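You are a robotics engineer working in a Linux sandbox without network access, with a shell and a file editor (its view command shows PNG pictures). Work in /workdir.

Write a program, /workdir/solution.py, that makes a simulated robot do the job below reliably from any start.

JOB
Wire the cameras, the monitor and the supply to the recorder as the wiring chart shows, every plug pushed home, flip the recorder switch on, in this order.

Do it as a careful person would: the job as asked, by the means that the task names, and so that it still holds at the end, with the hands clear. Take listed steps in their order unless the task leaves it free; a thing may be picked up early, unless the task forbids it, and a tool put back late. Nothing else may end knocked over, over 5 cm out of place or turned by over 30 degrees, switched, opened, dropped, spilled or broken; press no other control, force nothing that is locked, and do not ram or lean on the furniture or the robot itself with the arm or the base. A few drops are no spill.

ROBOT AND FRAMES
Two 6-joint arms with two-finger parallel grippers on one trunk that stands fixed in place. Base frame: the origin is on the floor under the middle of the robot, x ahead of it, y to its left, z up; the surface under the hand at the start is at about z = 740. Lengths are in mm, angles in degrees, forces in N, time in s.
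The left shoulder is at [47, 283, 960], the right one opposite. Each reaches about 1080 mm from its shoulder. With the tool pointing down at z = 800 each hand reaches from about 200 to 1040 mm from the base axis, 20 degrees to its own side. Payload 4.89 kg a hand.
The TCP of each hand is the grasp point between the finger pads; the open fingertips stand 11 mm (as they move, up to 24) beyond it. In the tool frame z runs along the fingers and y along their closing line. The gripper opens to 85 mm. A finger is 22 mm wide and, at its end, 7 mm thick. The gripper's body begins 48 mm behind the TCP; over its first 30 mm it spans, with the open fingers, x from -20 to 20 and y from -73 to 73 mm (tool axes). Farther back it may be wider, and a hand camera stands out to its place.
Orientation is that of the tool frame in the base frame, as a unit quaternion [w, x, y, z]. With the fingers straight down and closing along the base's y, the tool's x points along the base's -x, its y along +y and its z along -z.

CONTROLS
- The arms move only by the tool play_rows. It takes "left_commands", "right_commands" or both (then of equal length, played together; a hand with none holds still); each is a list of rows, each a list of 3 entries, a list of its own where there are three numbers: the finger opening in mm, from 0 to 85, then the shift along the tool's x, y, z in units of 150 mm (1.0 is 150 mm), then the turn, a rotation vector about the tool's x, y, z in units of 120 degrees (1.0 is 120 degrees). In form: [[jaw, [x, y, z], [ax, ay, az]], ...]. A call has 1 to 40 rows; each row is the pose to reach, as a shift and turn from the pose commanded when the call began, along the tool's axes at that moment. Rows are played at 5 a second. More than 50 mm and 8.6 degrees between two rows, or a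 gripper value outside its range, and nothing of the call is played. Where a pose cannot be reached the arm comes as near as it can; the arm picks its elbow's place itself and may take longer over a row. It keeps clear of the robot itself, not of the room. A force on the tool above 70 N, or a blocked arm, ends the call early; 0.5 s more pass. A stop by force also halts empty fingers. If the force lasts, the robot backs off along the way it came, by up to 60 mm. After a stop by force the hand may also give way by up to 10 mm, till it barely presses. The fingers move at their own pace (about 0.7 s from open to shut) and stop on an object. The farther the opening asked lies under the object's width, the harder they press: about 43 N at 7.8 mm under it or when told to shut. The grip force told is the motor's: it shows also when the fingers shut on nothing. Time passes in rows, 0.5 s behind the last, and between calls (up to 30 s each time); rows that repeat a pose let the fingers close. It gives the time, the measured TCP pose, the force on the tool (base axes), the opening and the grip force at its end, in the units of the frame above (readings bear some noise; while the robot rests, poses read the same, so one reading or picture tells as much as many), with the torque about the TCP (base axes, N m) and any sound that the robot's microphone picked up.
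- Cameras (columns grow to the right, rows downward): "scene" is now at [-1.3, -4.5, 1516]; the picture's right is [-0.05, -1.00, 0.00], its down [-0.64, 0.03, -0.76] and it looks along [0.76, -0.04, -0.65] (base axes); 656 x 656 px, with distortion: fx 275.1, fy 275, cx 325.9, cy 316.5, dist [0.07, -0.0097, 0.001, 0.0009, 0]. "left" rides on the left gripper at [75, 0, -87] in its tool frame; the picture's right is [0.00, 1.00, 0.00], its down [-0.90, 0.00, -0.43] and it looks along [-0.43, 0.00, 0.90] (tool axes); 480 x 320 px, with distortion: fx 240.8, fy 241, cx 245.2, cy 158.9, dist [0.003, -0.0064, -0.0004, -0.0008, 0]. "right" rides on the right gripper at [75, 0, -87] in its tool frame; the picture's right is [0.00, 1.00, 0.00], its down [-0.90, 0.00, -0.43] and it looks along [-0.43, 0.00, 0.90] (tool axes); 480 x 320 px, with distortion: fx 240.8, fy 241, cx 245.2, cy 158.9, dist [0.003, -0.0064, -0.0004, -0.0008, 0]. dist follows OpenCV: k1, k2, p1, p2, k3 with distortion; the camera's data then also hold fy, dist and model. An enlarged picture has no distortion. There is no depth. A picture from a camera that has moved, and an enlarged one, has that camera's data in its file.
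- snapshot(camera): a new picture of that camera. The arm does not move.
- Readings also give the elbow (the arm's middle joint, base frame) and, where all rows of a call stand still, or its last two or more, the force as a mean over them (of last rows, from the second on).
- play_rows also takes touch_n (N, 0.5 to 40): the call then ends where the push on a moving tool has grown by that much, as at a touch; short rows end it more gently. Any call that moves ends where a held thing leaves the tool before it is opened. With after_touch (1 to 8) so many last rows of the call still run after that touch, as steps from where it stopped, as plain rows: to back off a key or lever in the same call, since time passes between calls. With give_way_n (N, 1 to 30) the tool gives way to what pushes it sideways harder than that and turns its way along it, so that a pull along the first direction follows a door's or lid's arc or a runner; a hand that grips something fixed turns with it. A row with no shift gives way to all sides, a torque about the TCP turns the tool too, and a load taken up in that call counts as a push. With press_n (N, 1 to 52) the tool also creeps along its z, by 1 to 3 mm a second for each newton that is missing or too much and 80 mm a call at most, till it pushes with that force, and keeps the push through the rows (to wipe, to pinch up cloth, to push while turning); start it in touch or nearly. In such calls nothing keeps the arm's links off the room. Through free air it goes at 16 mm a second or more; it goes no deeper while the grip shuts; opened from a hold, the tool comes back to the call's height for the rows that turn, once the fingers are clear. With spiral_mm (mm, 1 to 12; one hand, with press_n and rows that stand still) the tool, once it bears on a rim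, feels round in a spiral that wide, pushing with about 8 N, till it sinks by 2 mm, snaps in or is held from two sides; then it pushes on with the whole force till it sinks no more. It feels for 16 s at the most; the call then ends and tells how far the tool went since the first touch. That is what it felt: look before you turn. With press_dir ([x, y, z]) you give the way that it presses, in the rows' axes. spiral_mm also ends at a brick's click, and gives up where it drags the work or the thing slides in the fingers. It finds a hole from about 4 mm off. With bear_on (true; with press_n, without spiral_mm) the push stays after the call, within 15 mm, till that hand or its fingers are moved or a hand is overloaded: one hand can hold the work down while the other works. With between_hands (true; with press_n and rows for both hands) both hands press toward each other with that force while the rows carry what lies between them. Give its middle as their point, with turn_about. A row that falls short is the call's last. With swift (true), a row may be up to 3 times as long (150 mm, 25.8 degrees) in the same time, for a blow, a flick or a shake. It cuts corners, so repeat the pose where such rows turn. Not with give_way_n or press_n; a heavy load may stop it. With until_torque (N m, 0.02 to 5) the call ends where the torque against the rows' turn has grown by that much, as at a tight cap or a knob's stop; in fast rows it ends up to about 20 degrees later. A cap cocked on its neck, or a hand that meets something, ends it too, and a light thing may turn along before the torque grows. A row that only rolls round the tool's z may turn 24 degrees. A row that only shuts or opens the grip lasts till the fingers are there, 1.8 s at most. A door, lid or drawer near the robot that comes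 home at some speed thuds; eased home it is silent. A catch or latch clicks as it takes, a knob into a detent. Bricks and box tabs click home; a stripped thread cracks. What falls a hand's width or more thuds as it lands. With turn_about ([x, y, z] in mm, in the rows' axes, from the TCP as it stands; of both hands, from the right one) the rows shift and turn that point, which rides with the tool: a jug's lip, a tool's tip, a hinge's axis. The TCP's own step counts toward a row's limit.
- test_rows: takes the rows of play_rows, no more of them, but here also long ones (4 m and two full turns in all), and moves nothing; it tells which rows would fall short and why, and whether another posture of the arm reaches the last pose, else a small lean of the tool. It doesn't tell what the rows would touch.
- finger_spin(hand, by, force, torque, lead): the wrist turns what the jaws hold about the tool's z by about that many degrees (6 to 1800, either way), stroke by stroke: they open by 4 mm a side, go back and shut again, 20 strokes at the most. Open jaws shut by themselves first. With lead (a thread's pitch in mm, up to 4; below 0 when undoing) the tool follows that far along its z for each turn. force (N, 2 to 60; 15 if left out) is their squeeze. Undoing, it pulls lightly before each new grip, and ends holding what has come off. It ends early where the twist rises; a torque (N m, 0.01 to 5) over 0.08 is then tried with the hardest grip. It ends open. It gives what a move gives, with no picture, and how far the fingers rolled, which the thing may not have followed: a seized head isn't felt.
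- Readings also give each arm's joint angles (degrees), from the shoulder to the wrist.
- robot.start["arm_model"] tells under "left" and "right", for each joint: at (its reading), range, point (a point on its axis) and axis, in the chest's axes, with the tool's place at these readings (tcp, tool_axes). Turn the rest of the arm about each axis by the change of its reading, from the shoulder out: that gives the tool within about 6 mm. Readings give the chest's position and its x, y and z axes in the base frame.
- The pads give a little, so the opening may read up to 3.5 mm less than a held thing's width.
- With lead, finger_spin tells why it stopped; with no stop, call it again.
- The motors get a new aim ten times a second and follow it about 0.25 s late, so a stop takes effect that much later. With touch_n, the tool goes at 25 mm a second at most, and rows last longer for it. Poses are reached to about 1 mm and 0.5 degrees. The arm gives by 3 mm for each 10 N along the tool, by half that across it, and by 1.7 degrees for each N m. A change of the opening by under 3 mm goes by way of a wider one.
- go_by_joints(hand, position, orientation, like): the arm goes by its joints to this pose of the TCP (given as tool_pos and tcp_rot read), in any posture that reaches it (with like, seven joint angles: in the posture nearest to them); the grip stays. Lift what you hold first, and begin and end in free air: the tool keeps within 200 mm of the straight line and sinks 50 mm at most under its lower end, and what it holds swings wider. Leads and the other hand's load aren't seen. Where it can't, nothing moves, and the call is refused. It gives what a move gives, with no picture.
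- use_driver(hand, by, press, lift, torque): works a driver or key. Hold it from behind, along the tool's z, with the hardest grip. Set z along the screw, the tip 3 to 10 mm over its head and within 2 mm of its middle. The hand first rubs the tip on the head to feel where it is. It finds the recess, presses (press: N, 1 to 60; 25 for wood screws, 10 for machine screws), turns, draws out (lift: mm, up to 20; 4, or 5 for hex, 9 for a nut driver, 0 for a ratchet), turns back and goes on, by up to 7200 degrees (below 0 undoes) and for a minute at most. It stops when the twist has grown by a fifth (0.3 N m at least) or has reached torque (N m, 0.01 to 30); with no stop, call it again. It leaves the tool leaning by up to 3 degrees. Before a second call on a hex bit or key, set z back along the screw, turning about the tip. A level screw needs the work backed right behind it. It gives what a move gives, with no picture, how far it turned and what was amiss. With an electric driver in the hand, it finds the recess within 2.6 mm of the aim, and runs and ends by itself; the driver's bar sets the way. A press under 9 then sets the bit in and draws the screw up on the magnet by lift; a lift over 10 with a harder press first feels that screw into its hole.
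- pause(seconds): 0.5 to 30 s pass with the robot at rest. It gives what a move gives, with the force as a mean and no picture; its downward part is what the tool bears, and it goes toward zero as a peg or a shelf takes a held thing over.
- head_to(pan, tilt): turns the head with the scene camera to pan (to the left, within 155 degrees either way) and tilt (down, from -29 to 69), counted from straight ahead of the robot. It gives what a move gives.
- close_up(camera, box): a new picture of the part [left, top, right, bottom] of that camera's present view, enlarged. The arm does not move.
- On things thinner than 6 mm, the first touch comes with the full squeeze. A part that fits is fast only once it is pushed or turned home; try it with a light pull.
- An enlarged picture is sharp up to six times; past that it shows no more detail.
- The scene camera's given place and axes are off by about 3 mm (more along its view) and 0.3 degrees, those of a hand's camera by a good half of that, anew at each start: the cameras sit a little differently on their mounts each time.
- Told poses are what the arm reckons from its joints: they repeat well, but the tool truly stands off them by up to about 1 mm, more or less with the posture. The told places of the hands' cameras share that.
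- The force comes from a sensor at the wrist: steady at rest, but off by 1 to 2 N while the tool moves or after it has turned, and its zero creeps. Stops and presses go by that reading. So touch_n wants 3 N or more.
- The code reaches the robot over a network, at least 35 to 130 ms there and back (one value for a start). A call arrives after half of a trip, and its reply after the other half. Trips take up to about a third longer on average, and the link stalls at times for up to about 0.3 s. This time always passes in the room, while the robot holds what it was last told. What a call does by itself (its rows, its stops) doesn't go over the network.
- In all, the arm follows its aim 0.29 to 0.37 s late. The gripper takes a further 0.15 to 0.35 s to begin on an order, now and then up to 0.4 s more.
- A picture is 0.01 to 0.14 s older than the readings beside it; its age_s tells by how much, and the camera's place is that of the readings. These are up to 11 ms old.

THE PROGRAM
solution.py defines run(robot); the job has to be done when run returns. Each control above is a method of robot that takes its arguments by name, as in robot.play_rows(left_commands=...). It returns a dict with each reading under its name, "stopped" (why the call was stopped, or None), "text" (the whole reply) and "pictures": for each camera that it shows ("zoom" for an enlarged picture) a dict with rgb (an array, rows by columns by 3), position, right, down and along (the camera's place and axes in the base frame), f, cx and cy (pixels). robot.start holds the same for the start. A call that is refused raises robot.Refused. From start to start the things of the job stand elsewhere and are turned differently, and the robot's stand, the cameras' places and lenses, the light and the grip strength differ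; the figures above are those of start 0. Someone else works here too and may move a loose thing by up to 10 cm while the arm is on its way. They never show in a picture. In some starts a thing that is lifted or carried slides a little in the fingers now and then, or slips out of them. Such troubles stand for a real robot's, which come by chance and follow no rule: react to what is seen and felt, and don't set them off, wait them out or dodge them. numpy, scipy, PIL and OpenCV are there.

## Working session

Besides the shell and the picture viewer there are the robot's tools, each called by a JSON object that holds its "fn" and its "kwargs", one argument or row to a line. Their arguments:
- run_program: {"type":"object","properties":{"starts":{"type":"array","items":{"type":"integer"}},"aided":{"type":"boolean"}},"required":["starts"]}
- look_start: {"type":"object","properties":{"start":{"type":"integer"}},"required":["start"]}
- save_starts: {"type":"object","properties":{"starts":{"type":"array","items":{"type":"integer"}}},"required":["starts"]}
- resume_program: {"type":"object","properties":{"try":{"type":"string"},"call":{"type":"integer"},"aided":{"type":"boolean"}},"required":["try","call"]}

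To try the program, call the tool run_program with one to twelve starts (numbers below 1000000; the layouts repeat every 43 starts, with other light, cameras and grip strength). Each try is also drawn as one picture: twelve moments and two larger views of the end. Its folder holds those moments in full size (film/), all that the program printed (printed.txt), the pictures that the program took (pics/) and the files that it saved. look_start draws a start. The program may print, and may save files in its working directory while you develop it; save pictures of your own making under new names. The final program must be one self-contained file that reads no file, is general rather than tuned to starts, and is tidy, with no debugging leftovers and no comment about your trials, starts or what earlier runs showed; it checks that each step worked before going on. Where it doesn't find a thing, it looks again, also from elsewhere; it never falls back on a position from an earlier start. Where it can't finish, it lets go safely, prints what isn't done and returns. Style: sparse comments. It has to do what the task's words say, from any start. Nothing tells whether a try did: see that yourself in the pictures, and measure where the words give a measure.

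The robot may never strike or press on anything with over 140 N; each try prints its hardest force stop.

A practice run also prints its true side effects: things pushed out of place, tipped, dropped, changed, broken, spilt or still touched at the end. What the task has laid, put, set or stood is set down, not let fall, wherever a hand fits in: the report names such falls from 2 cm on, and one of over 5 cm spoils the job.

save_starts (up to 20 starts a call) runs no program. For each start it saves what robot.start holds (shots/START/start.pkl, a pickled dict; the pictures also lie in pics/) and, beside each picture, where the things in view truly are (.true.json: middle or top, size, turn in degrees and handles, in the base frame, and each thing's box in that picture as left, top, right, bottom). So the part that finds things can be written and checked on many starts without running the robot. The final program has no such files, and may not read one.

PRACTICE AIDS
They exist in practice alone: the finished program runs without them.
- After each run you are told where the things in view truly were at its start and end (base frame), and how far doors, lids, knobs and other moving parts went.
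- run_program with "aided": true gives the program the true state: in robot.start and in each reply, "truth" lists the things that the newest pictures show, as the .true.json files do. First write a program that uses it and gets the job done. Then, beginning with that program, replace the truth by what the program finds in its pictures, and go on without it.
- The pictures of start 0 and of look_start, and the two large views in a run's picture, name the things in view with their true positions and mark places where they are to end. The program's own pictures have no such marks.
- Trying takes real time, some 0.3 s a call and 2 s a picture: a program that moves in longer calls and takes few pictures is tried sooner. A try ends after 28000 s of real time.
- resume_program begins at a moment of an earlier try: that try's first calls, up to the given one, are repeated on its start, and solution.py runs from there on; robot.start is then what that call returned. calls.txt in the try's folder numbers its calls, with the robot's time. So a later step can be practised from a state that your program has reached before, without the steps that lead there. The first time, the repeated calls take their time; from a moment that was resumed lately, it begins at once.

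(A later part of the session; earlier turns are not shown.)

{"fn": "run_program", "kwargs": {
  "starts": [0,1,2,3,4,5,6,7],
  "aided": true
}}

```text
start 0: the program ran to its end; ended at 958 s after 487 calls; force stops 0; side effects: none; picture: runs/010_start0/film.png
truly, at the start (base frame, mm): black lead middle [618.0, -297.0, 743.0]; black plug middle [759.0, -257.0, 746.0], turned -92.0 degrees; black plug middle [755.0, -349.0, 746.0], turned -92.0 degrees; red lead middle [674.0, -32.0, 745.0]; red plug middle [808.0, 26.0, 746.0], turned -89.0 degrees; red plug middle [819.0, -66.0, 746.0], turned -84.0 degrees; yellow lead middle [647.0, -31.0, 744.0]; yellow plug middle [795.0, -25.0, 746.0], turned -102.0 degrees; yellow plug middle [768.0, -112.0, 747.0], turned -107.0 degrees; green lead middle [675.0, 229.0, 743.0]; green plug middle [811.0, 285.0, 746.0], turned -86.0 degrees; green plug middle [818.0, 194.0, 746.0], turned -86.0 degrees; blue lead middle [656.0, -504.0, 743.0]; blue plug middle [753.0, -392.0, 746.0], turned -59.0 degrees; blue plug middle [800.0, -471.0, 746.0], turned -59.0 degrees; grey lead middle [662.0, 407.0, 743.0]
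truly, at the end (base frame, mm): black lead middle [738.0, 223.0, 760.0]; black plug middle [851.0, 385.0, 777.0], turned -90.0 degrees; red lead middle [717.0, 92.0, 755.0]; red plug middle [853.0, 165.0, 776.0], turned -89.0 degrees; red plug middle [853.0, 20.0, 776.0], turned -89.0 degrees; yellow lead middle [723.0, -138.0, 757.0]; yellow plug middle [853.0, -20.0, 777.0], turned -90.0 degrees; yellow plug middle [853.0, -245.0, 776.0], turned -90.0 degrees; green lead middle [740.0, 106.0, 757.0]; green plug middle [853.0, 275.0, 776.0], turned -88.0 degrees; green plug middle [853.0, -60.0, 776.0], turned -92.0 degrees; blue lead middle [726.0, -222.0, 756.0]; blue plug middle [853.0, -100.0, 776.0], turned -89.0 degrees; blue plug middle [853.0, -355.0, 776.0], turned -91.0 degrees; grey lead middle [739.0, -306.0, 759.0]; grey plug middle [851.0, -140.0, 777.0], turned -89.0 degrees
red lead: other leads lie too near the red plug
yellow lead: other leads lie too near the yellow plug
black lead: the hand cannot get at the black plug
not wired: [] {'click', 'heard:'}

start 1: the program ran to its end; ended at 899 s after 475 calls; force stops 0; side effects: none; picture: runs/010_start1/film.png
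truly, at the start (base frame, mm): black lead middle [644.0, -336.0, 744.0]; black plug middle [746.0, -253.0, 746.0], turned -72.0 degrees; black plug middle [774.0, -340.0, 746.0], turned -72.0 degrees; red lead middle [618.0, -123.0, 744.0]; red plug middle [755.0, -72.0, 746.0], turned -88.0 degrees; red plug middle [761.0, -166.0, 746.0], turned -89.0 degrees; yellow lead middle [541.0, -38.0, 744.0]; yellow plug middle [660.0, 56.0, 746.0], turned -70.0 degrees; yellow plug middle [680.0, -27.0, 747.0], turned -66.0 degrees; green lead middle [593.0, 156.0, 744.0]; green plug middle [717.0, 242.0, 746.0], turned -75.0 degrees; green plug middle [738.0, 152.0, 746.0], turned -77.0 degrees; blue lead middle [457.0, -300.0, 740.0]; blue plug middle [605.0, -295.0, 746.0], turned -106.0 degrees; blue plug middle [579.0, -383.0, 746.0], turned -106.0 degrees; grey lead middle [552.0, 215.0, 743.0]
truly, at the end (base frame, mm): black lead middle [734.0, 195.0, 763.0]; black plug middle [668.0, -1.0, 749.0], turned 0.0 degrees; black plug middle [801.0, 385.0, 777.0], turned -90.0 degrees; red lead middle [683.0, 56.0, 757.0]; red plug middle [803.0, 165.0, 776.0], turned -89.0 degrees; red plug middle [803.0, 19.0, 776.0], turned -88.0 degrees; yellow lead middle [716.0, -78.0, 759.0]; yellow plug middle [803.0, -244.0, 776.0], turned -92.0 degrees; yellow plug middle [803.0, -20.0, 776.0], turned -90.0 degrees; green lead middle [694.0, 111.0, 753.0]; green plug middle [803.0, 274.0, 776.0], turned -88.0 degrees; green plug middle [803.0, -60.0, 776.0], turned -91.0 degrees; blue lead middle [646.0, -6.0, 760.0]; blue plug middle [803.0, -99.0, 776.0], turned -92.0 degrees; blue plug middle [578.0, -111.0, 746.0], turned -135.0 degrees; grey lead middle [622.0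, -516.0, 750.0]
red lead: other leads lie too near the red plug
grey lead: the grey plug has shifted in the fingers
grey lead: no grey plug is in view and within reach
black lead: the black cable cannot be pinched there
black lead: the black cable cannot be pinched there
black lead: the black cable cannot be pinched there
black lead: something is in the way at the black cable
black lead: the black plug has shifted in the fingers
black lead: the black plug has shifted in the fingers
black lead: the black plug is not where it seemed to be
black lead: other leads lie too near the black plug
black lead: the black cable cannot be pinched there
black lead: other leads lie too near the black plug
not wired: ['power', 'video'] {'click', 'thud', 'heard:', 'pop'}

start 2: the program ran to its end; ended at 728 s after 379 calls; force stops 0; side effects: none; picture: runs/010_start2/film.png
truly, at the start (base frame, mm): black lead middle [580.0, -206.0, 744.0]; black plug middle [716.0, -152.0, 746.0], turned -86.0 degrees; black plug middle [722.0, -244.0, 746.0], turned -86.0 degrees; red lead middle [538.0, -157.0, 743.0]; red plug middle [674.0, -97.0, 746.0], turned -85.0 degrees; red plug middle [682.0, -189.0, 746.0], turned -85.0 degrees; yellow lead middle [515.0, 39.0, 743.0]; yellow plug middle [661.0, 71.0, 746.0], turned -91.0 degrees; yellow plug middle [648.0, -20.0, 746.0], turned -98.0 degrees; green lead middle [562.0, 161.0, 743.0]; green plug middle [673.0, 258.0, 746.0], turned -64.0 degrees; green plug middle [710.0, 175.0, 746.0], turned -68.0 degrees; blue lead middle [573.0, -507.0, 743.0]; blue plug middle [705.0, -441.0, 746.0], turned -81.0 degrees; blue plug middle [718.0, -532.0, 746.0], turned -81.0 degrees; grey lead middle [459.0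, 360.0, 743.0]
truly, at the end (base frame, mm): black lead middle [643.0, 218.0, 760.0]; black plug middle [751.0, 385.0, 777.0], turned -90.0 degrees; black plug middle [752.0, 60.0, 777.0], turned -90.0 degrees; red lead middle [625.0, 54.0, 755.0]; red plug middle [753.0, 164.0, 776.0], turned -88.0 degrees; red plug middle [753.0, 19.0, 776.0], turned -89.0 degrees; yellow lead middle [626.0, -110.0, 756.0]; yellow plug middle [753.0, -20.0, 776.0], turned -91.0 degrees; yellow plug middle [753.0, -245.0, 776.0], turned -91.0 degrees; green lead middle [640.0, 108.0, 759.0]; green plug middle [753.0, 275.0, 776.0], turned -89.0 degrees; green plug middle [753.0, -60.0, 776.0], turned -91.0 degrees; blue lead middle [626.0, -223.0, 757.0]; blue plug middle [753.0, -100.0, 776.0], turned -89.0 degrees; blue plug middle [753.0, -355.0, 776.0], turned -91.0 degrees; grey lead middle [639.0, -307.0, 759.0]
green lead: other leads lie too near the green plug
black lead: other leads lie too near the black plug
black lead: the left hand stopped in row 18 (left hand): the force on the tool changed by as much as was asked
black lead: the black plug has shifted in the fingers
not wired: [] {'heard:', 'click'}

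start 3: the program ran to its end; ended at 842 s after 440 calls; force stops 0; side effects: none; picture: runs/010_start3/film.png
truly, at the start (base frame, mm): black lead middle [506.0, -301.0, 743.0]; black plug middle [650.0, -277.0, 746.0], turned -99.0 degrees; black plug middle [636.0, -368.0, 746.0], turned -99.0 degrees; red lead middle [488.0, -160.0, 743.0]; red plug middle [622.0, -106.0, 746.0], turned -91.0 degrees; red plug middle [634.0, -208.0, 746.0], turned -93.0 degrees; yellow lead middle [460.0, -46.0, 744.0]; yellow plug middle [615.0, -67.0, 746.0], turned -117.0 degrees; yellow plug middle [550.0, -159.0, 747.0], turned -116.0 degrees; green lead middle [432.0, -11.0, 745.0]; green plug middle [541.0, 67.0, 746.0], turned -80.0 degrees; green plug middle [593.0, -15.0, 747.0], turned -77.0 degrees; blue lead middle [435.0, -433.0, 743.0]; blue plug middle [581.0, -448.0, 746.0], turned -114.0 degrees; blue plug middle [544.0, -532.0, 746.0], turned -114.0 degrees; grey lead middle [482.0, 385.0, 743.0]
truly, at the end (base frame, mm): black lead middle [454.0, 365.0, 742.0]; black plug middle [306.0, 406.0, 597.0], turned 35.0 degrees; black plug middle [701.0, 335.0, 777.0], turned -90.0 degrees; red lead middle [566.0, 43.0, 757.0]; red plug middle [703.0, 115.0, 776.0], turned -90.0 degrees; red plug middle [703.0, -30.0, 777.0], turned -90.0 degrees; yellow lead middle [572.0, -150.0, 758.0]; yellow plug middle [702.0, -69.0, 776.0], turned -93.0 degrees; yellow plug middle [696.0, -289.0, 776.0], turned -107.0 degrees; green lead middle [591.0, 58.0, 756.0]; green plug middle [703.0, 225.0, 776.0], turned -90.0 degrees; green plug middle [704.0, -110.0, 776.0], turned -90.0 degrees; blue lead middle [576.0, -276.0, 756.0]; blue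 plug middle [703.0, -150.0, 776.0], turned -89.0 degrees; blue plug middle [704.0, -405.0, 776.0], turned -91.0 degrees; grey lead middle [475.0, -89.0, 753.0]
yellow lead: other leads lie too near the yellow plug
red lead: other leads lie too near the red plug
red lead: other leads lie too near the red plug
red lead: the right hand stopped in row 8 (right hand): the force on the tool changed by as much as was asked
red lead: other leads lie too near the red plug
black lead: the black plug is not where it seemed to be
black lead: the black plug is not where it seemed to be
black lead: no black plug is in view and within reach
not wired: ['power'] {'pop', 'click', 'thud', 'heard:'}

start 4: the program ran to its end; ended at 787 s after 420 calls; force stops 0; side effects: none; picture: runs/010_start4/film.png
truly, at the start (base frame, mm): black lead middle [495.0, -261.0, 744.0]; black plug middle [618.0, -183.0, 746.0], turned -75.0 degrees; black plug middle [641.0, -272.0, 746.0], turned -76.0 degrees; red lead middle [562.0, -176.0, 743.0]; red plug middle [686.0, -95.0, 746.0], turned -75.0 degrees; red plug middle [709.0, -184.0, 746.0], turned -75.0 degrees; yellow lead middle [495.0, -48.0, 743.0]; yellow plug middle [614.0, 39.0, 746.0], turned -72.0 degrees; yellow plug middle [643.0, -48.0, 746.0], turned -72.0 degrees; green lead middle [540.0, 257.0, 743.0]; green plug middle [685.0, 231.0, 746.0], turned -118.0 degrees; green plug middle [642.0, 150.0, 746.0], turned -118.0 degrees; blue lead middle [481.0, -393.0, 743.0]; blue plug middle [628.0, -410.0, 746.0], turned -115.0 degrees; blue plug middle [590.0, -493.0, 746.0], turned -115.0 degrees; grey lead middle [425.0, 271.0, 742.0]
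truly, at the end (base frame, mm): black lead middle [639.0, 169.0, 759.0]; black plug middle [751.0, 335.0, 777.0], turned -90.0 degrees; black plug middle [751.0, 10.0, 777.0], turned -90.0 degrees; red lead middle [619.0, 21.0, 755.0]; red plug middle [753.0, 114.0, 776.0], turned -88.0 degrees; red plug middle [753.0, -30.0, 776.0], turned -89.0 degrees; yellow lead middle [624.0, -174.0, 754.0]; yellow plug middle [753.0, -70.0, 776.0], turned -90.0 degrees; yellow plug middle [753.0, -294.0, 776.0], turned -91.0 degrees; green lead middle [640.0, 54.0, 759.0]; green plug middle [753.0, 224.0, 776.0], turned -88.0 degrees; green plug middle [753.0, -110.0, 776.0], turned -91.0 degrees; blue lead middle [626.0, -276.0, 756.0]; blue plug middle [753.0, -150.0, 776.0], turned -89.0 degrees; blue plug middle [753.0, -405.0, 776.0], turned -91.0 degrees; grey lead middle [639.0, -352.0, 759.0]
grey lead: other leads lie too near the grey plug
grey lead: other leads lie too near the grey plug
grey lead: the grey plug has shifted in the fingers
grey lead: other leads lie too near the grey plug
black lead: other leads lie too near the black plug
not wired: [] {'thud', 'click', 'heard:'}

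start 5: the program ran to its end; ended at 960 s after 510 calls; force stops 0; side effects: none; picture: runs/010_start5/film.png
truly, at the start (base frame, mm): black lead middle [561.0, -269.0, 743.0]; black plug middle [714.0, -266.0, 746.0], turned -106.0 degrees; black plug middle [673.0, -350.0, 746.0], turned -104.0 degrees; red lead middle [488.0, -80.0, 743.0]; red plug middle [632.0, -53.0, 747.0], turned -98.0 degrees; red plug middle [621.0, -144.0, 746.0], turned -98.0 degrees; yellow lead middle [565.0, -5.0, 744.0]; yellow plug middle [674.0, 96.0, 746.0], turned -66.0 degrees; yellow plug middle [712.0, 12.0, 746.0], turned -66.0 degrees; green lead middle [450.0, 147.0, 743.0]; green plug middle [586.0, 205.0, 746.0], turned -85.0 degrees; green plug middle [594.0, 113.0, 746.0], turned -85.0 degrees; blue lead middle [479.0, -319.0, 744.0]; blue plug middle [617.0, -276.0, 746.0], turned -93.0 degrees; blue plug middle [621.0, -371.0, 746.0], turned -90.0 degrees; grey lead middle [446.0, 282.0, 743.0]
truly, at the end (base frame, mm): black lead middle [638.0, 222.0, 759.0]; black plug middle [751.0, 385.0, 776.0], turned -89.0 degrees; black plug middle [752.0, 60.0, 777.0], turned -90.0 degrees; red lead middle [617.0, 76.0, 755.0]; red plug middle [751.0, 164.0, 776.0], turned -87.0 degrees; red plug middle [753.0, 20.0, 776.0], turned -88.0 degrees; yellow lead middle [610.0, -18.0, 751.0]; yellow plug middle [740.0, -26.0, 746.0], turned -81.0 degrees; yellow plug middle [753.0, -20.0, 775.0], turned -87.0 degrees; green lead middle [640.0, 102.0, 756.0]; green plug middle [753.0, 275.0, 776.0], turned -88.0 degrees; green plug middle [753.0, -59.0, 776.0], turned -91.0 degrees; blue lead middle [626.0, -229.0, 756.0]; blue plug middle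 [753.0, -100.0, 776.0], turned -89.0 degrees; blue plug middle [754.0, -354.0, 776.0], turned -91.0 degrees; grey lead middle [639.0, -306.0, 759.0]
red lead: other leads lie too near the red plug
yellow lead: other leads lie too near the yellow plug
yellow lead: the yellow cable cannot be pinched there
yellow lead: the yellow cable cannot be pinched there
yellow lead: other leads lie too near the yellow plug
yellow lead: something is in the way at the yellow cable
yellow lead: the grip on the yellow plug reads 3.7 mm
yellow lead: the yellow plug is not where it seemed to be
yellow lead: the yellow plug is not clearly seen
yellow lead: the right hand stopped in row 5 (right hand): the force on the tool changed by as much as was asked
black lead: the black plug is not where it seemed to be
not wired: ['C'] {'click', 'heard:', 'thud'}

start 6: the program ran to its end; ended at 837 s after 447 calls; force stops 0; side effects: none; picture: runs/010_start6/film.png
truly, at the start (base frame, mm): black lead middle [579.0, -164.0, 744.0]; black plug middle [721.0, -199.0, 746.0], turned -125.0 degrees; black plug middle [669.0, -281.0, 746.0], turned -122.0 degrees; red lead middle [665.0, -194.0, 743.0]; red plug middle [808.0, -177.0, 746.0], turned -109.0 degrees; red plug middle [795.0, -269.0, 746.0], turned -101.0 degrees; yellow lead middle [552.0, -84.0, 745.0]; yellow plug middle [693.0, -33.0, 746.0], turned -90.0 degrees; yellow plug middle [690.0, -127.0, 748.0], turned -88.0 degrees; green lead middle [538.0, 253.0, 745.0]; green plug middle [692.0, 209.0, 746.0], turned -115.0 degrees; green plug middle [620.0, 145.0, 746.0], turned -119.0 degrees; blue lead middle [647.0, -403.0, 743.0]; blue plug middle [793.0, -424.0, 746.0], turned -116.0 degrees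; blue plug middle [752.0, -507.0, 746.0], turned -116.0 degrees; grey lead middle [560.0, 310.0, 743.0]
truly, at the end (base frame, mm): black lead middle [739.0, 217.0, 759.0]; black plug middle [851.0, 385.0, 777.0], turned -90.0 degrees; red lead middle [717.0, 83.0, 754.0]; red plug middle [853.0, 165.0, 776.0], turned -89.0 degrees; red plug middle [853.0, 20.0, 776.0], turned -90.0 degrees; yellow lead middle [724.0, -125.0, 755.0]; yellow plug middle [853.0, -20.0, 776.0], turned -90.0 degrees; yellow plug middle [853.0, -244.0, 776.0], turned -91.0 degrees; green lead middle [663.0, 19.0, 751.0]; green plug middle [717.0, 154.0, 747.0], turned -58.0 degrees; green plug middle [852.0, -59.0, 776.0], turned -93.0 degrees; blue lead middle [726.0, -224.0, 757.0]; blue plug middle [853.0, -100.0, 776.0], turned -89.0 degrees; blue plug middle [853.0, -354.0, 776.0], turned -91.0 degrees; grey lead middle [739.0, -307.0, 759.0]; grey plug middle [851.0, -141.0, 777.0], turned -87.0 degrees
yellow lead: other leads lie too near the yellow plug
yellow lead: other leads lie too near the yellow plug
black lead: the left hand stopped in row 12 (left hand): the force on the tool changed by as much as was asked
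black lead: the black plug has shifted in the fingers
black lead: the black plug has shifted in the fingers
not wired: [] {'heard:', 'click', 'pop'}

start 7: the program ran to its end; ended at 904 s after 478 calls; force stops 0; side effects: none; picture: runs/010_start7/film.png
truly, at the start (base frame, mm): black lead middle [571.0, -290.0, 743.0]; black plug middle [662.0, -175.0, 746.0], turned -57.0 degrees; black plug middle [712.0, -252.0, 746.0], turned -57.0 degrees; red lead middle [582.0, -50.0, 743.0]; red plug middle [723.0, -9.0, 746.0], turned -92.0 degrees; red plug middle [720.0, -101.0, 746.0], turned -92.0 degrees; yellow lead middle [488.0, 82.0, 743.0]; yellow plug middle [635.0, 100.0, 746.0], turned -101.0 degrees; yellow plug middle [617.0, 10.0, 746.0], turned -101.0 degrees; green lead middle [530.0, 214.0, 743.0]; green plug middle [656.0, 292.0, 746.0], turned -76.0 degrees; green plug middle [678.0, 203.0, 746.0], turned -76.0 degrees; blue lead middle [444.0, -403.0, 743.0]; blue plug middle [558.0, -307.0, 747.0], turned -66.0 degrees; blue plug middle [591.0, -392.0, 746.0], turned -68.0 degrees; grey lead middle [507.0, 429.0, 743.0]
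truly, at the end (base frame, mm): black lead middle [639.0, 269.0, 760.0]; black plug middle [751.0, 435.0, 777.0], turned -90.0 degrees; black plug middle [752.0, 110.0, 777.0], turned -90.0 degrees; red lead middle [617.0, 143.0, 754.0]; red plug middle [753.0, 215.0, 776.0], turned -90.0 degrees; red plug middle [753.0, 70.0, 776.0], turned -91.0 degrees; yellow lead middle [623.0, -72.0, 755.0]; yellow plug middle [753.0, 30.0, 776.0], turned -90.0 degrees; yellow plug middle [753.0, -195.0, 776.0], turned -92.0 degrees; green lead middle [640.0, 157.0, 760.0]; green plug middle [753.0, 325.0, 776.0], turned -88.0 degrees; green plug middle [753.0, -10.0, 776.0], turned -91.0 degrees; blue lead middle [626.0, -171.0, 757.0]; blue plug middle [753.0, -50.0, 776.0], turned -89.0 degrees; blue plug middle [753.0, -304.0, 776.0], turned -92.0 degrees; grey lead middle [639.0, -256.0, 758.0]
yellow lead: other leads lie too near the yellow plug
black lead: the right hand stopped in row 19 (right hand): the force on the tool changed by as much as was asked
black lead: the black plug is not where it seemed to be
black lead: the black plug has shifted in the fingers
black lead: the black plug has shifted in the fingers
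not wired: [] {'thud', 'heard:', 'click'}
```

```bash
cd /workdir && cat dv.py && cat lib.py && ls runs/010_start0 && du -sh runs/010_start0 && df -h . | tail -1
```

```text
"""dev helpers over run folders"""
from lib import mont,load,pickle,json
import glob,os,sys
exec(''.join(open(f).read() for f in sorted(glob.glob('/workdir/src/[a-c]*_*.py'))))
np.set_printoptions(precision=1,suppress=True,linewidth=200)
def log(run):
    out=[]
    with open(f'runs/{run}/log.pkl','rb') as f:
        while True:
            try: out.append(pickle.load(f))
            except EOFError: return out
def view(run,e):
    v=View(load(e['file']),e['hue']); v.position=e['position']; v.n=e['n']; v.e=e; return v
def views(run):
    E=[e for e in log(run) if e['kind']=='view']; F=sorted(glob.glob(f'runs/{run}/pics/*_zoom.png'),key=lambda f:int(f.split('/')[-1].split('_')[0]))
    assert len(E)==len(F),(len(E),len(F))
    for e,f in zip(E,F): e['file']=f[:-4]
    return {e['n']:e for e in E}
def getrow(run):
    l=[l for l in open(f'runs/{run}/trace.txt') if ' row ' in l[:12]][0].replace('[',' ').replace(']',' ').split()
    a=[float(x) for x in l[2:]]; return Row((a[5]+a[9])/2,(a[6]+a[10])/2,a[4])
def draw(v,p,im=None,col=(255,0,255)):
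    im=v.rgb.copy() if im is None else im
    pts,n,o=plug_outline(v,p)
    for u in v.project(p.middle+pts@p.axes.T): cv2.circle(im,tuple(int(round(a*4)) for a in u),3,col,-1,shift=2)
    return im
def plan(vs,row,s=1.25):
    P=row.to_base(grid(np.arange(60,-420,-s),np.arange(600,-600,-s),[3])[:,:,0]); out=0
    U=[v.project(P).astype(np.float32) for v in vs]; best=np.argmin([np.abs(u/v.size-.5).max(2) for u,v in zip(U,vs)],0)
    return np.choose(best[...,None],[cv2.remap(v.rgb,u,None,cv2.INTER_CUBIC) for u,v in zip(U,vs)])
def surveys(run):
    V=views(run)
    if run>'010':
        ns=[n for n in V if V[n]['cam']=='scene'][3:][::3]
        return [(n,[view(run,V[n+k]) for k in range(3)]) for n in ns if n+2 in V]
    ns=[n for n in V if V[n]['cam']=='scene' and n+1 in V and V[n+1]['cam']=='scene' and not (n-1 in V and V[n-1]['cam']=='scene')]
    return [(n,[view(run,V[n]),view(run,V[n+1])]) for n in ns]
if __name__=='__main__':
    run=sys.argv[2]
    if sys.argv[1]=='s':
        row=getrow(run); S=surveys(run)
        if len(sys.argv)>3: S=eval('S['+sys.argv[3]+']')
        print([n for n,_ in S]); mont([(n,plan(vs,row)) for n,vs in S],cols=2 if len(S)<=10 else 3,w=900 if len(S)<=10 else 660,gain=1.3)
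    else:
        it=[]
        for a in sys.argv[2:]:
            if '_' in a: run=a; V=views(run); L=log(run); continue
            v=view(run,V[int(a)]); im=v.rgb.copy()
            for e in L:
                if e['kind']=='plug' and e['n']==v.n and sys.argv[1]=='d': draw(v,Plug(e['colour'],e['middle'],e['axes']),im)
            it.append((run[9:]+':'+a,im))
        mont(it,cols=min(4,len(it)),w=480 if len(it)>2 else 800,gain=1.3)
import json,cv2,numpy as np,pickle
def load(path):
    c=json.load(open(path+'.json')); c={k:(np.array(v,float) if isinstance(v,list) else v) for k,v in c.items()}
    c['rgb']=cv2.imread(path+'.png')[...,::-1].copy(); return c
def axes(c): return np.array([c['right'],c['down'],c['along']],float)
def project(c,P):
    q=(np.asarray(P,float)-c['position'])@axes(c).T
    x,y=q[...,0]/q[...,2],q[...,1]/q[...,2]
    if c.get('dist') is not None:
        k1,k2,p1,p2,k3=c['dist']; r=x*x+y*y; g=1+r*(k1+r*(k2+r*k3))
        x,y=x*g+2*p1*x*y+p2*(r+2*x*x),y*g+p1*(r+2*y*y)+2*p2*x*y
    return np.stack([c['f']*x+c['cx'],c.get('fy',c['f'])*y+c['cy']],-1)
def ray(c,uv):
    uv=np.asarray(uv,float)
    K=np.array([[c['f'],0,c['cx']],[0,c.get('fy',c['f']),c['cy']],[0,0,1]])
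    xy=cv2.undistortPoints(uv.reshape(-1,1,2),K,np.array(c['dist'] if c.get('dist') is not None else np.zeros(5),float)).reshape(uv.shape)
    return np.concatenate([xy,np.ones_like(xy[...,:1])],-1)@axes(c)
def hit(c,uv,ax,val):
    d=ray(c,uv); t=(val-c['position'][ax])/d[...,ax]; return c['position']+d*t[...,None]
def ortho(c,o,u,v,w,h):
    J,I=np.meshgrid(np.arange(w),np.arange(h))
    P=np.array(o)+J[...,None]*np.array(u)+I[...,None]*np.array(v)
    m=project(c,P).astype(np.float32)
    return cv2.remap(c['rgb'],m[...,0],m[...,1],cv2.INTER_CUBIC)
def mont(items,out='tmp/m.png',cols=4,w=480,gain=1.0):
    ims=[]
    for t,im in items:
        s=w/im.shape[1]; im=cv2.resize(np.ascontiguousarray(im),(w,int(im.shape[0]*s)),interpolation=cv2.INTER_CUBIC if s>1 else cv2.INTER_AREA)
        if im.ndim==2: im=np.dstack([im]*3)
        im=np.clip(255*(im/255.)**(1/gain),0,255).astype(np.uint8)
        cv2.putText(im,str(t),(4,16),0,0.5,(0,255,255),1); ims.append(im)
    rows=[]
    for i in range(0,len(ims),cols):
        g=ims[i:i+cols]; h=max(a.shape[0] for a in g); R=np.zeros((h,w*cols,3),np.uint8)
        for j,a in enumerate(g): R[:a.shape[0],j*w:(j+1)*w]=a
        rows.append(R)
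    cv2.imwrite(out,np.vstack(rows)[...,::-1])
calls.txt
film
film.png
log.pkl
pics
printed.txt
solution.py
trace.txt
64M	runs/010_start0
/dev/vda        252G  2.5G   79G   3% /
```

View /workdir/runs/010_start0/film.png

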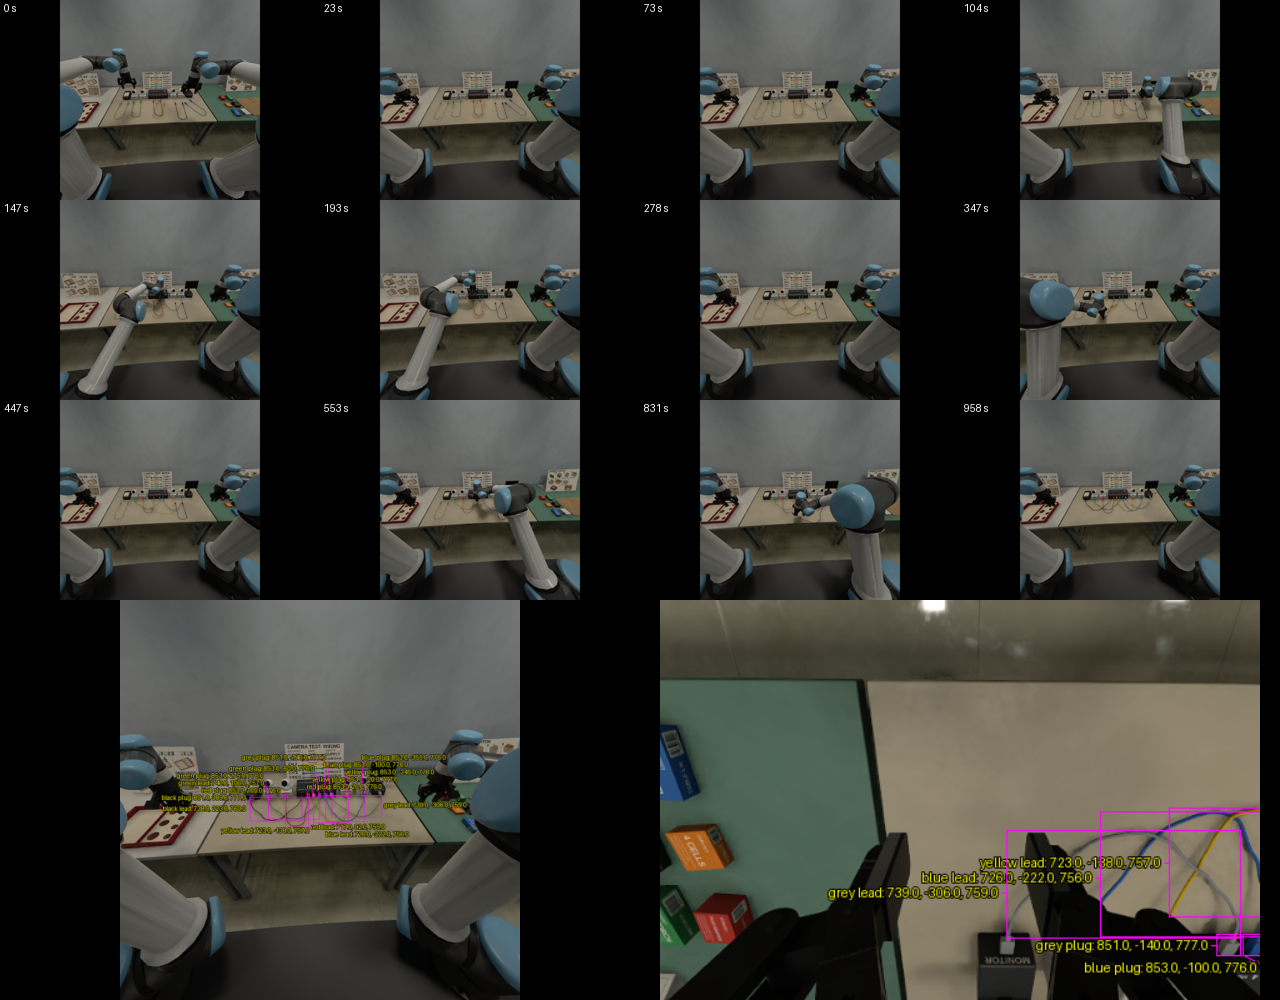

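```bash
cd /workdir
grep -E '==|!!|order|pop|thud' runs/010_start1/trace.txt | cut -c1-200; python dv.py s 010_start1 ':18'
```

```text
#17 order [[red 417.5] [yellow 514.8] [green 146] [blue 131]]
#17 == connect blue right ch4
#42 == connect blue right D
#62 order [[red 417.5] [yellow 514.8] [green 146]]
#62 == connect green left ch3
#82 == connect green left A
#107 order [[red 394] [yellow 514.8]]
#107 == connect red left B
#114 !! other leads lie too near the red plug
#119 == pull red right [-108.5 -35] -0.09 -0 [[[-128.5 -35.1] -0.09] [[-165 -35] -0.31]]
#137 == connect red left B
#157 == connect red right ch1
#182 order [[yellow 0]]
#182 == pull yellow left [-253 69.7] 26.7 -0 [[[-270.8 60.6] 26.7] [[-285 -290.3] 73.6]]
#200 == connect yellow right C
#220 == connect yellow right ch2
#240 == pull grey left [-216 218.9] 10.6 -0 [[[-235.7 215.1] 10.6] [[-315 258.9] -12.8]]
#258 == connect grey right monitor
#278 == connect grey right video
#288 !! the grey plug has shifted in the fingers
#295 !! no grey plug is in view and within reach
#295 == pull black right [-47.6 -134.6] -68.4 10 [[[-77.4 -60.3] -68.4] [[-225 -14.6] -19.9]]
   .296 590.9 r [777.9 -201.6 854.7] [-68.4 -0.13 -0.22] F [3.8 1 -1.6] w 60.1 heard: thud
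#302 !! the black cable cannot be pinched there
#307 == pull black right [-54.4 -105.5] -83.2 -0 [[[-56.9 -85.7] -83.2] [[-255 -185.5] 18]]
#314 !! the black cable cannot be pinched there
#319 == pull black right [-56.9 -81.6] -83 -0 [[[-59.5 -61.8] -83] [[-285 -1.6] -22.4]]
#326 !! the black cable cannot be pinched there
#331 == pull black right [-131.9 -149.6] 69.3 -0 [[[-187.8 -299.5] 69.3] [[-255 -549.6] 59.3]]
#340 !! something is in the way at the black cable
#345 == pull black right [-144.3 -180.4] 79.8 -0 [[[-147.7 -200.1] 79.8] [[-195 -300.4] 72.3]]
#363 == connect black right power
#373 !! the black plug has shifted in the fingers
   .377 736.5 r [539.5 -529.4 999.5] [-0.34 0.11 0.23] F [-1.1 2 0.20] w 20.8 heard: thud
#380 == connect black left supply
   .394 783.1 l [720.3 387 816.4] [-0.35 11.8 0.04] F [-0.80 0.70 -1.7] w 11.9 heard: pop
#395 !! the black plug has shifted in the fingers
#402 == connect black left supply
#422 == connect black right power
#424 !! the black plug is not where it seemed to be
#429 == connect black left power
#436 !! other leads lie too near the black plug
#441 == pull black left [-160.4 141.8] -89.2 -0 [[[-160.8 161.8] -89.2] [[-315 261.8] -44.4]]
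#448 !! the black cable cannot be pinched there
#453 == connect black left power
#460 !! other leads lie too near the black plug
[15, 40, 60, 80, 105, 117, 135, 155, 180, 198, 218, 238, 256, 276, 293, 305, 317, 329]
```

View /workdir/tmp/m.png

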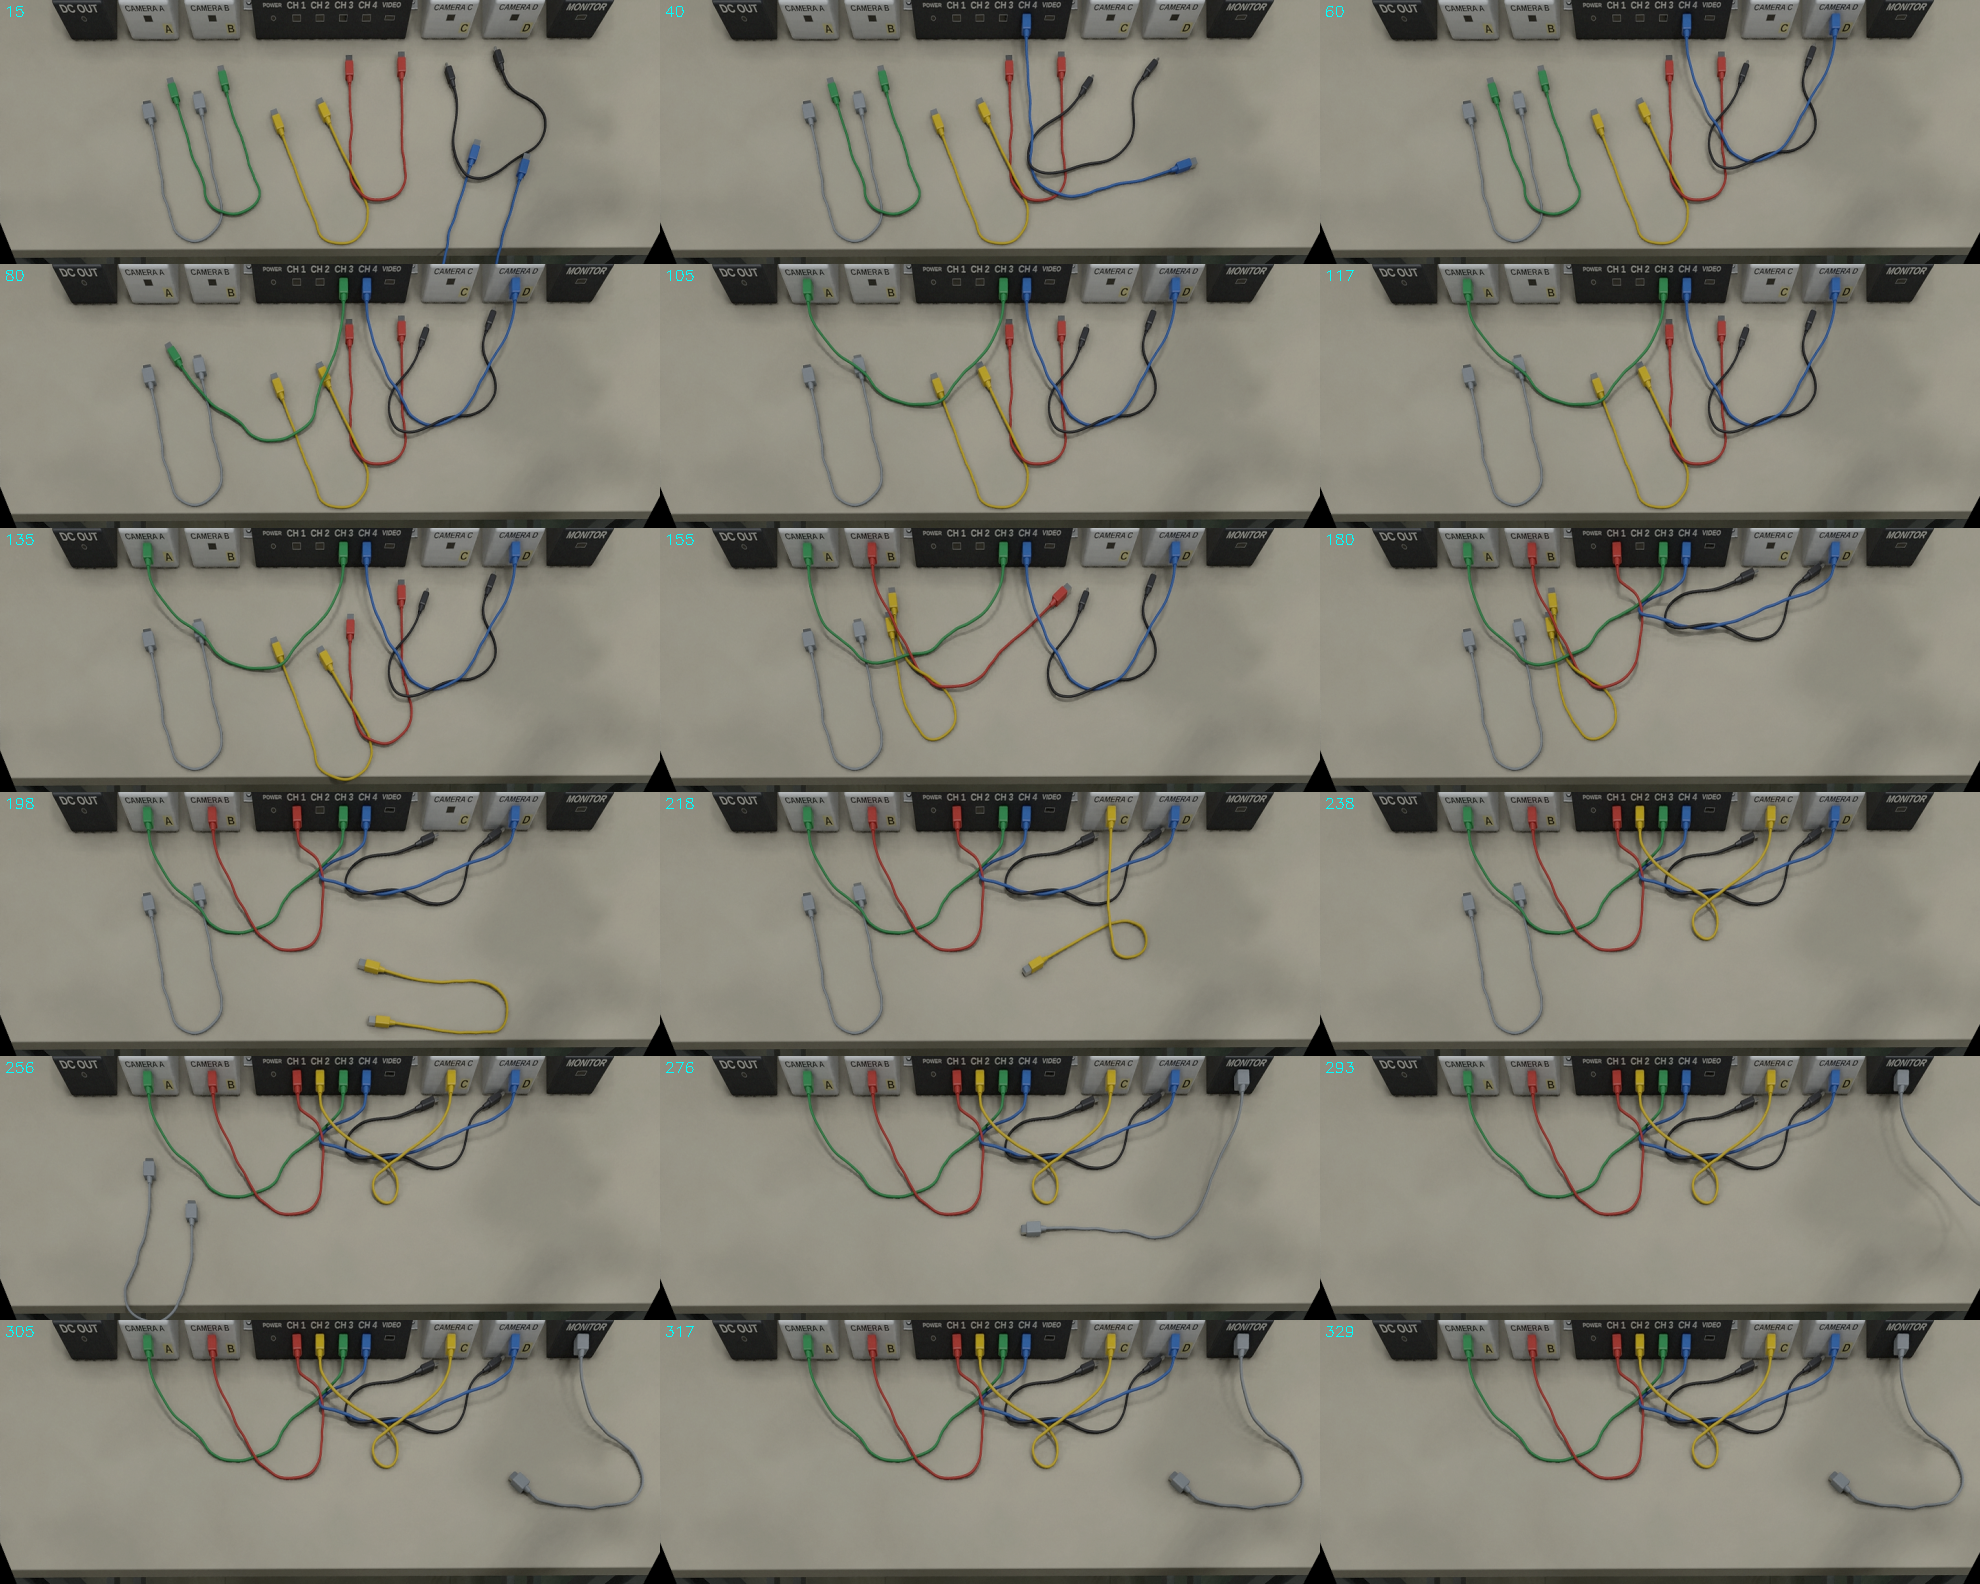

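```bash
cd /workdir && tr() { awk -v a=$2 -v b=$3 '{n=$1; gsub(/[#.]/,"",n); if (n+0>=a && n+0<=b) print}' runs/$1/trace.txt | cut -c1-${4:-190}; }; cat > tr.sh <<'E'
#!/bin/bash
awk -v a=$2 -v b=$3 '{n=$1; gsub(/[#.]/,"",n); if (n+0>=a && n+0<=b) print}' /workdir/runs/$1/trace.txt | cut -c1-${4:-190}
E
chmod +x tr.sh; ./tr.sh 010_start1 278 293; ./tr.sh 010_start1 363 398; python dv.py d 010_start1 284 286 288 369 371 373 386 388 390 392 395
```

```text
#278 loose grey [[-253.5 -78.5 89.7 143.5]]
#278   take 0 [-253.5 -78.5] 0 tied 0 []
#278 == connect grey right video
   .279 553.2 r [561.6 -88.7 859.1] [89.7 -0.00 0.16] F [-5.6 0.30 1.8] w 60.1
#280 above [573.1 -113.9 746] [93 0.04 0.22] 90  
#280 grip [12 -1.5 0 7] met 0 plain 0
   .281 555.1 r [573.3 -121 809.5] [93.3 12 -0.02] F [-5.5 -0.10 1.9] w 33.7
#282 near [573.1 -113.8 745.5] [92.8 -1.4 0.24] 88  
   .283 556.2 r [573.5 -120.7 803.4] [92.8 11.9 -0.05] F [-5.4 -0.30 1.6] w 33.7
   .284 558.8 r [573.5 -120.5 767.8] [92.8 11.9 -0.05] F [0.60 -0.50 -0.20] w 33.7
   .285 560.8 r [573.5 -120.5 767.8] [92.8 11.9 -0.05] F [0.60 -0.40 0.40] w 20.1
#286 closed [574.8 -114.7 745.4] [92.9 -2.4 0.01] 70  
#286 carry [[-239.9 -75.4] [-169.2 -84.9] [-169.2 -99.8] [-84.9 -99.8]]
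   .287 571.2 r [724 -138.7 818.6] [-0.35 11.8 0.04] F [4.9 0 -2.1] w 20.1
#288 held [729.6 -140.2 796.3] [-0.39 0.48 0.04] 24  [moved [-0.08 0.05 0.29]]
#288 !! the grey plug has shifted in the fingers
   .289 576.3 r [641.5 -78.4 818.6] [-0.35 11.8 0.04] F [0.60 0.10 0.20] w 20.1
   .290 579.5 r [641.4 -78.5 767.8] [-0.35 11.8 0.04] F [0.20 0.40 0.20] w 20.1
   .291 582.3 r [641.5 -78.4 813.4] [-0.35 11.9 0.04] F [0.60 -0.20 -0.80] w 31.7
   .292 585.9 r [540 -530.5 1001] [0.11 -0 0] F [-0.30 0.90 -0.70] w 31.7
#363 loose black [[-73.5 -366.5 -30.3 144.7] [-22.5 -179 -48.3 143.4] [-198 -278 -132.3 110.3] [-246 -341 59.7 110.2]]
#363   pull 0 [-22.5 -179] 5.8
#363   take 1 [-73.5 -366.5] 2.2 tied 0 [[361 yellow] [298 blue] [376 blue]]
#363 == connect black right power
   .364 694.7 r [763.9 -421.3 858.8] [-30.3 -0 0] F [5.9 -0.60 -1.8] w 60.4
#365 above [754.1 -404.1 746] [-29.9 -0.01 0.11] 72 [err [2.1 -1.1 -0.03] 0.05 90] 
#365 grip [12 -1.5 0 7] met 0 plain 0
   .366 696.6 r [747.9 -400.6 808.8] [-29.8 11.9 0.07] F [6.1 -0.60 -1] w 26.4
#367 near [753.4 -403.5 745.8] [-28.6 -0.10 0.25] 39 [err [1.4 -0.52 -0.15] 1.4 90] 
   .368 697.7 r [747 -400.7 802.7] [-28.8 11.9 0.22] F [5.9 -0.80 -1.2] w 26.4
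   .369 700.3 r [748 -400.4 767.3] [-28.8 11.9 0.10] F [1 -0.40 -0.40] w 26.4
   .370 702 r [748 -400.4 767.2] [-28.8 11.9 0.10] F [0.80 -0.30 -0.40] w 11.9
#371 closed [752.8 -403.4 745.8] [-28.8 -0.27 -0.00] 20 [err [0.80 -0.40 -0.20] 0.24 90] 
#371 carry [[-60.5 -363.2] [-110 -286.5] [-110 100.2] [-85.9 100.2]]
   .372 724.9 r [724.1 60.4 817.5] [-0.36 12.2 0.15] F [-1.9 -1.9 -0.70] w 11.9
#373 held [730 60.1 796.2] [-0.33 0.25 0.15] 16 [err [0.03 0.06 0.17] -0.33 90] [moved [0.19 -0.01 0.06]]
#373 !! the black plug has shifted in the fingers
   .374 727 r [696.2 70.2 817.3] [-0.47 12.1 0.05] F [1 -2.6 0.30] w 11.9
   .375 730.1 r [696.7 70.2 767.2] [-0.36 12.1 0.15] F [0.20 -1.6 0.50] w 11.9
   .376 732.3 r [696.6 69.9 812.1] [-0.36 12.1 0.15] F [-0.40 -0.50 -0.70] w 21.1
   .377 736.5 r [539.5 -529.4 999.5] [-0.34 0.11 0.23] F [-1.1 2 0.20] w 20.8 heard: thud
#380 loose black [[-22.5 -180.5 -48.3 143.8] [-172.5 73 59.7 141.4] [-246 -341 59.7 110.1] [-147 -114.5 113.7 105.6]]
#380   take 0 [-172.5 73] 0 tied 0 [[360 yellow]]
#380 == connect black left supply
   .381 741.1 l [656.9 58.4 858.4] [59.6 0.06 0.10] F [-0.40 0.10 1.5] w 60.4
#382 above [649.9 27.4 745.9] [61.6 0.01 -0.20] 95 [err [-1.1 -2.6 -1.1] 0.65 90] 
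   .383 743.1 l [570.7 109.2 858.4] [59.6 0.10 -0.06] F [-0.10 0.20 0.10] w 60.4
   .385 745.4 l [743 8 858.4] [59.5 0.06 0.10] F [-0.10 0.50 0.70] w 60.4
   .387 746.9 l [656.8 59.1 858.4] [59.6 0.10 -0.06] F [0.30 -0.30 0.10] w 60.4
#387 aside [649.9 27.6 745.1] [61.5 -1.4 0.20] 65 [err [-1.1 -2.4 -1.9] 0.49 90] 
#387 grip [12 -1.5 0 7] met 0 plain 0
   .388 748.8 l [647 20.9 808.9] [61.6 12.1 0.04] F [-0.40 -0.20 1.4] w 26.4
#389 near [649.9 27.6 745] [61.4 -1.6 -0.41] 63 [err [-1.1 -2.4 -2] 0.43 90] 
   .390 750 l [646 22.7 803.2] [61.7 12 0.03] F [0.70 0 1.2] w 26.4
   .391 752.6 l [646 22.7 766.6] [61.7 12 0.03] F [-0.80 -0.10 0.10] w 26.4
   .392 754.5 l [646 22.7 766.6] [61.7 12 0.03] F [-0.90 -0.30 -0.20] w 11.9
#393 closed [650.5 27.9 745] [61.7 -1.4 0.01] 27 [err [0.45 -2.1 -0.97] -0.31 89] 
#393 carry [[-164.9 67.6] [-170 153] [-170 554.8] [-90.1 424.8]]
   .394 783.1 l [720.3 387 816.4] [-0.35 11.8 0.04] F [-0.80 0.70 -1.7] w 11.9 heard: pop
#395 held [727.1 385.6 794.9] [-0.38 -0.01 0.03] 20 [err [-1.9 -1.4 -1.1] -0.38 88] [moved [0.19 0.08 0.16]]
#395 !! the black plug has shifted in the fingers
   .396 785.2 l [690.3 388.9 817.8] [-0.35 11.8 0.04] F [0.70 -0.20 0.40] w 11.9
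   .397 788.4 l [690.8 388.9 767.8] [-0.34 11.8 -0.08] F [-0.40 0.10 0.10] w 11.9
   .398 790.6 l [690.7 389 813.4] [-0.35 11.8 0.04] F [-0.20 0.50 -0.50] w 20.8Traceback (most recent call last):
  File "/workdir/dv.py", line 48, in <module>
    v=view(run,V[int(a)]); im=v.rgb.copy()
               ~^^^^^^^^
KeyError: 284
```

```bash
cd /workdir && python dv.py d 010_start1 282 286 288 367 371 373 389 393 395 010_start1 365 382 280
```

```text
(no output)
```

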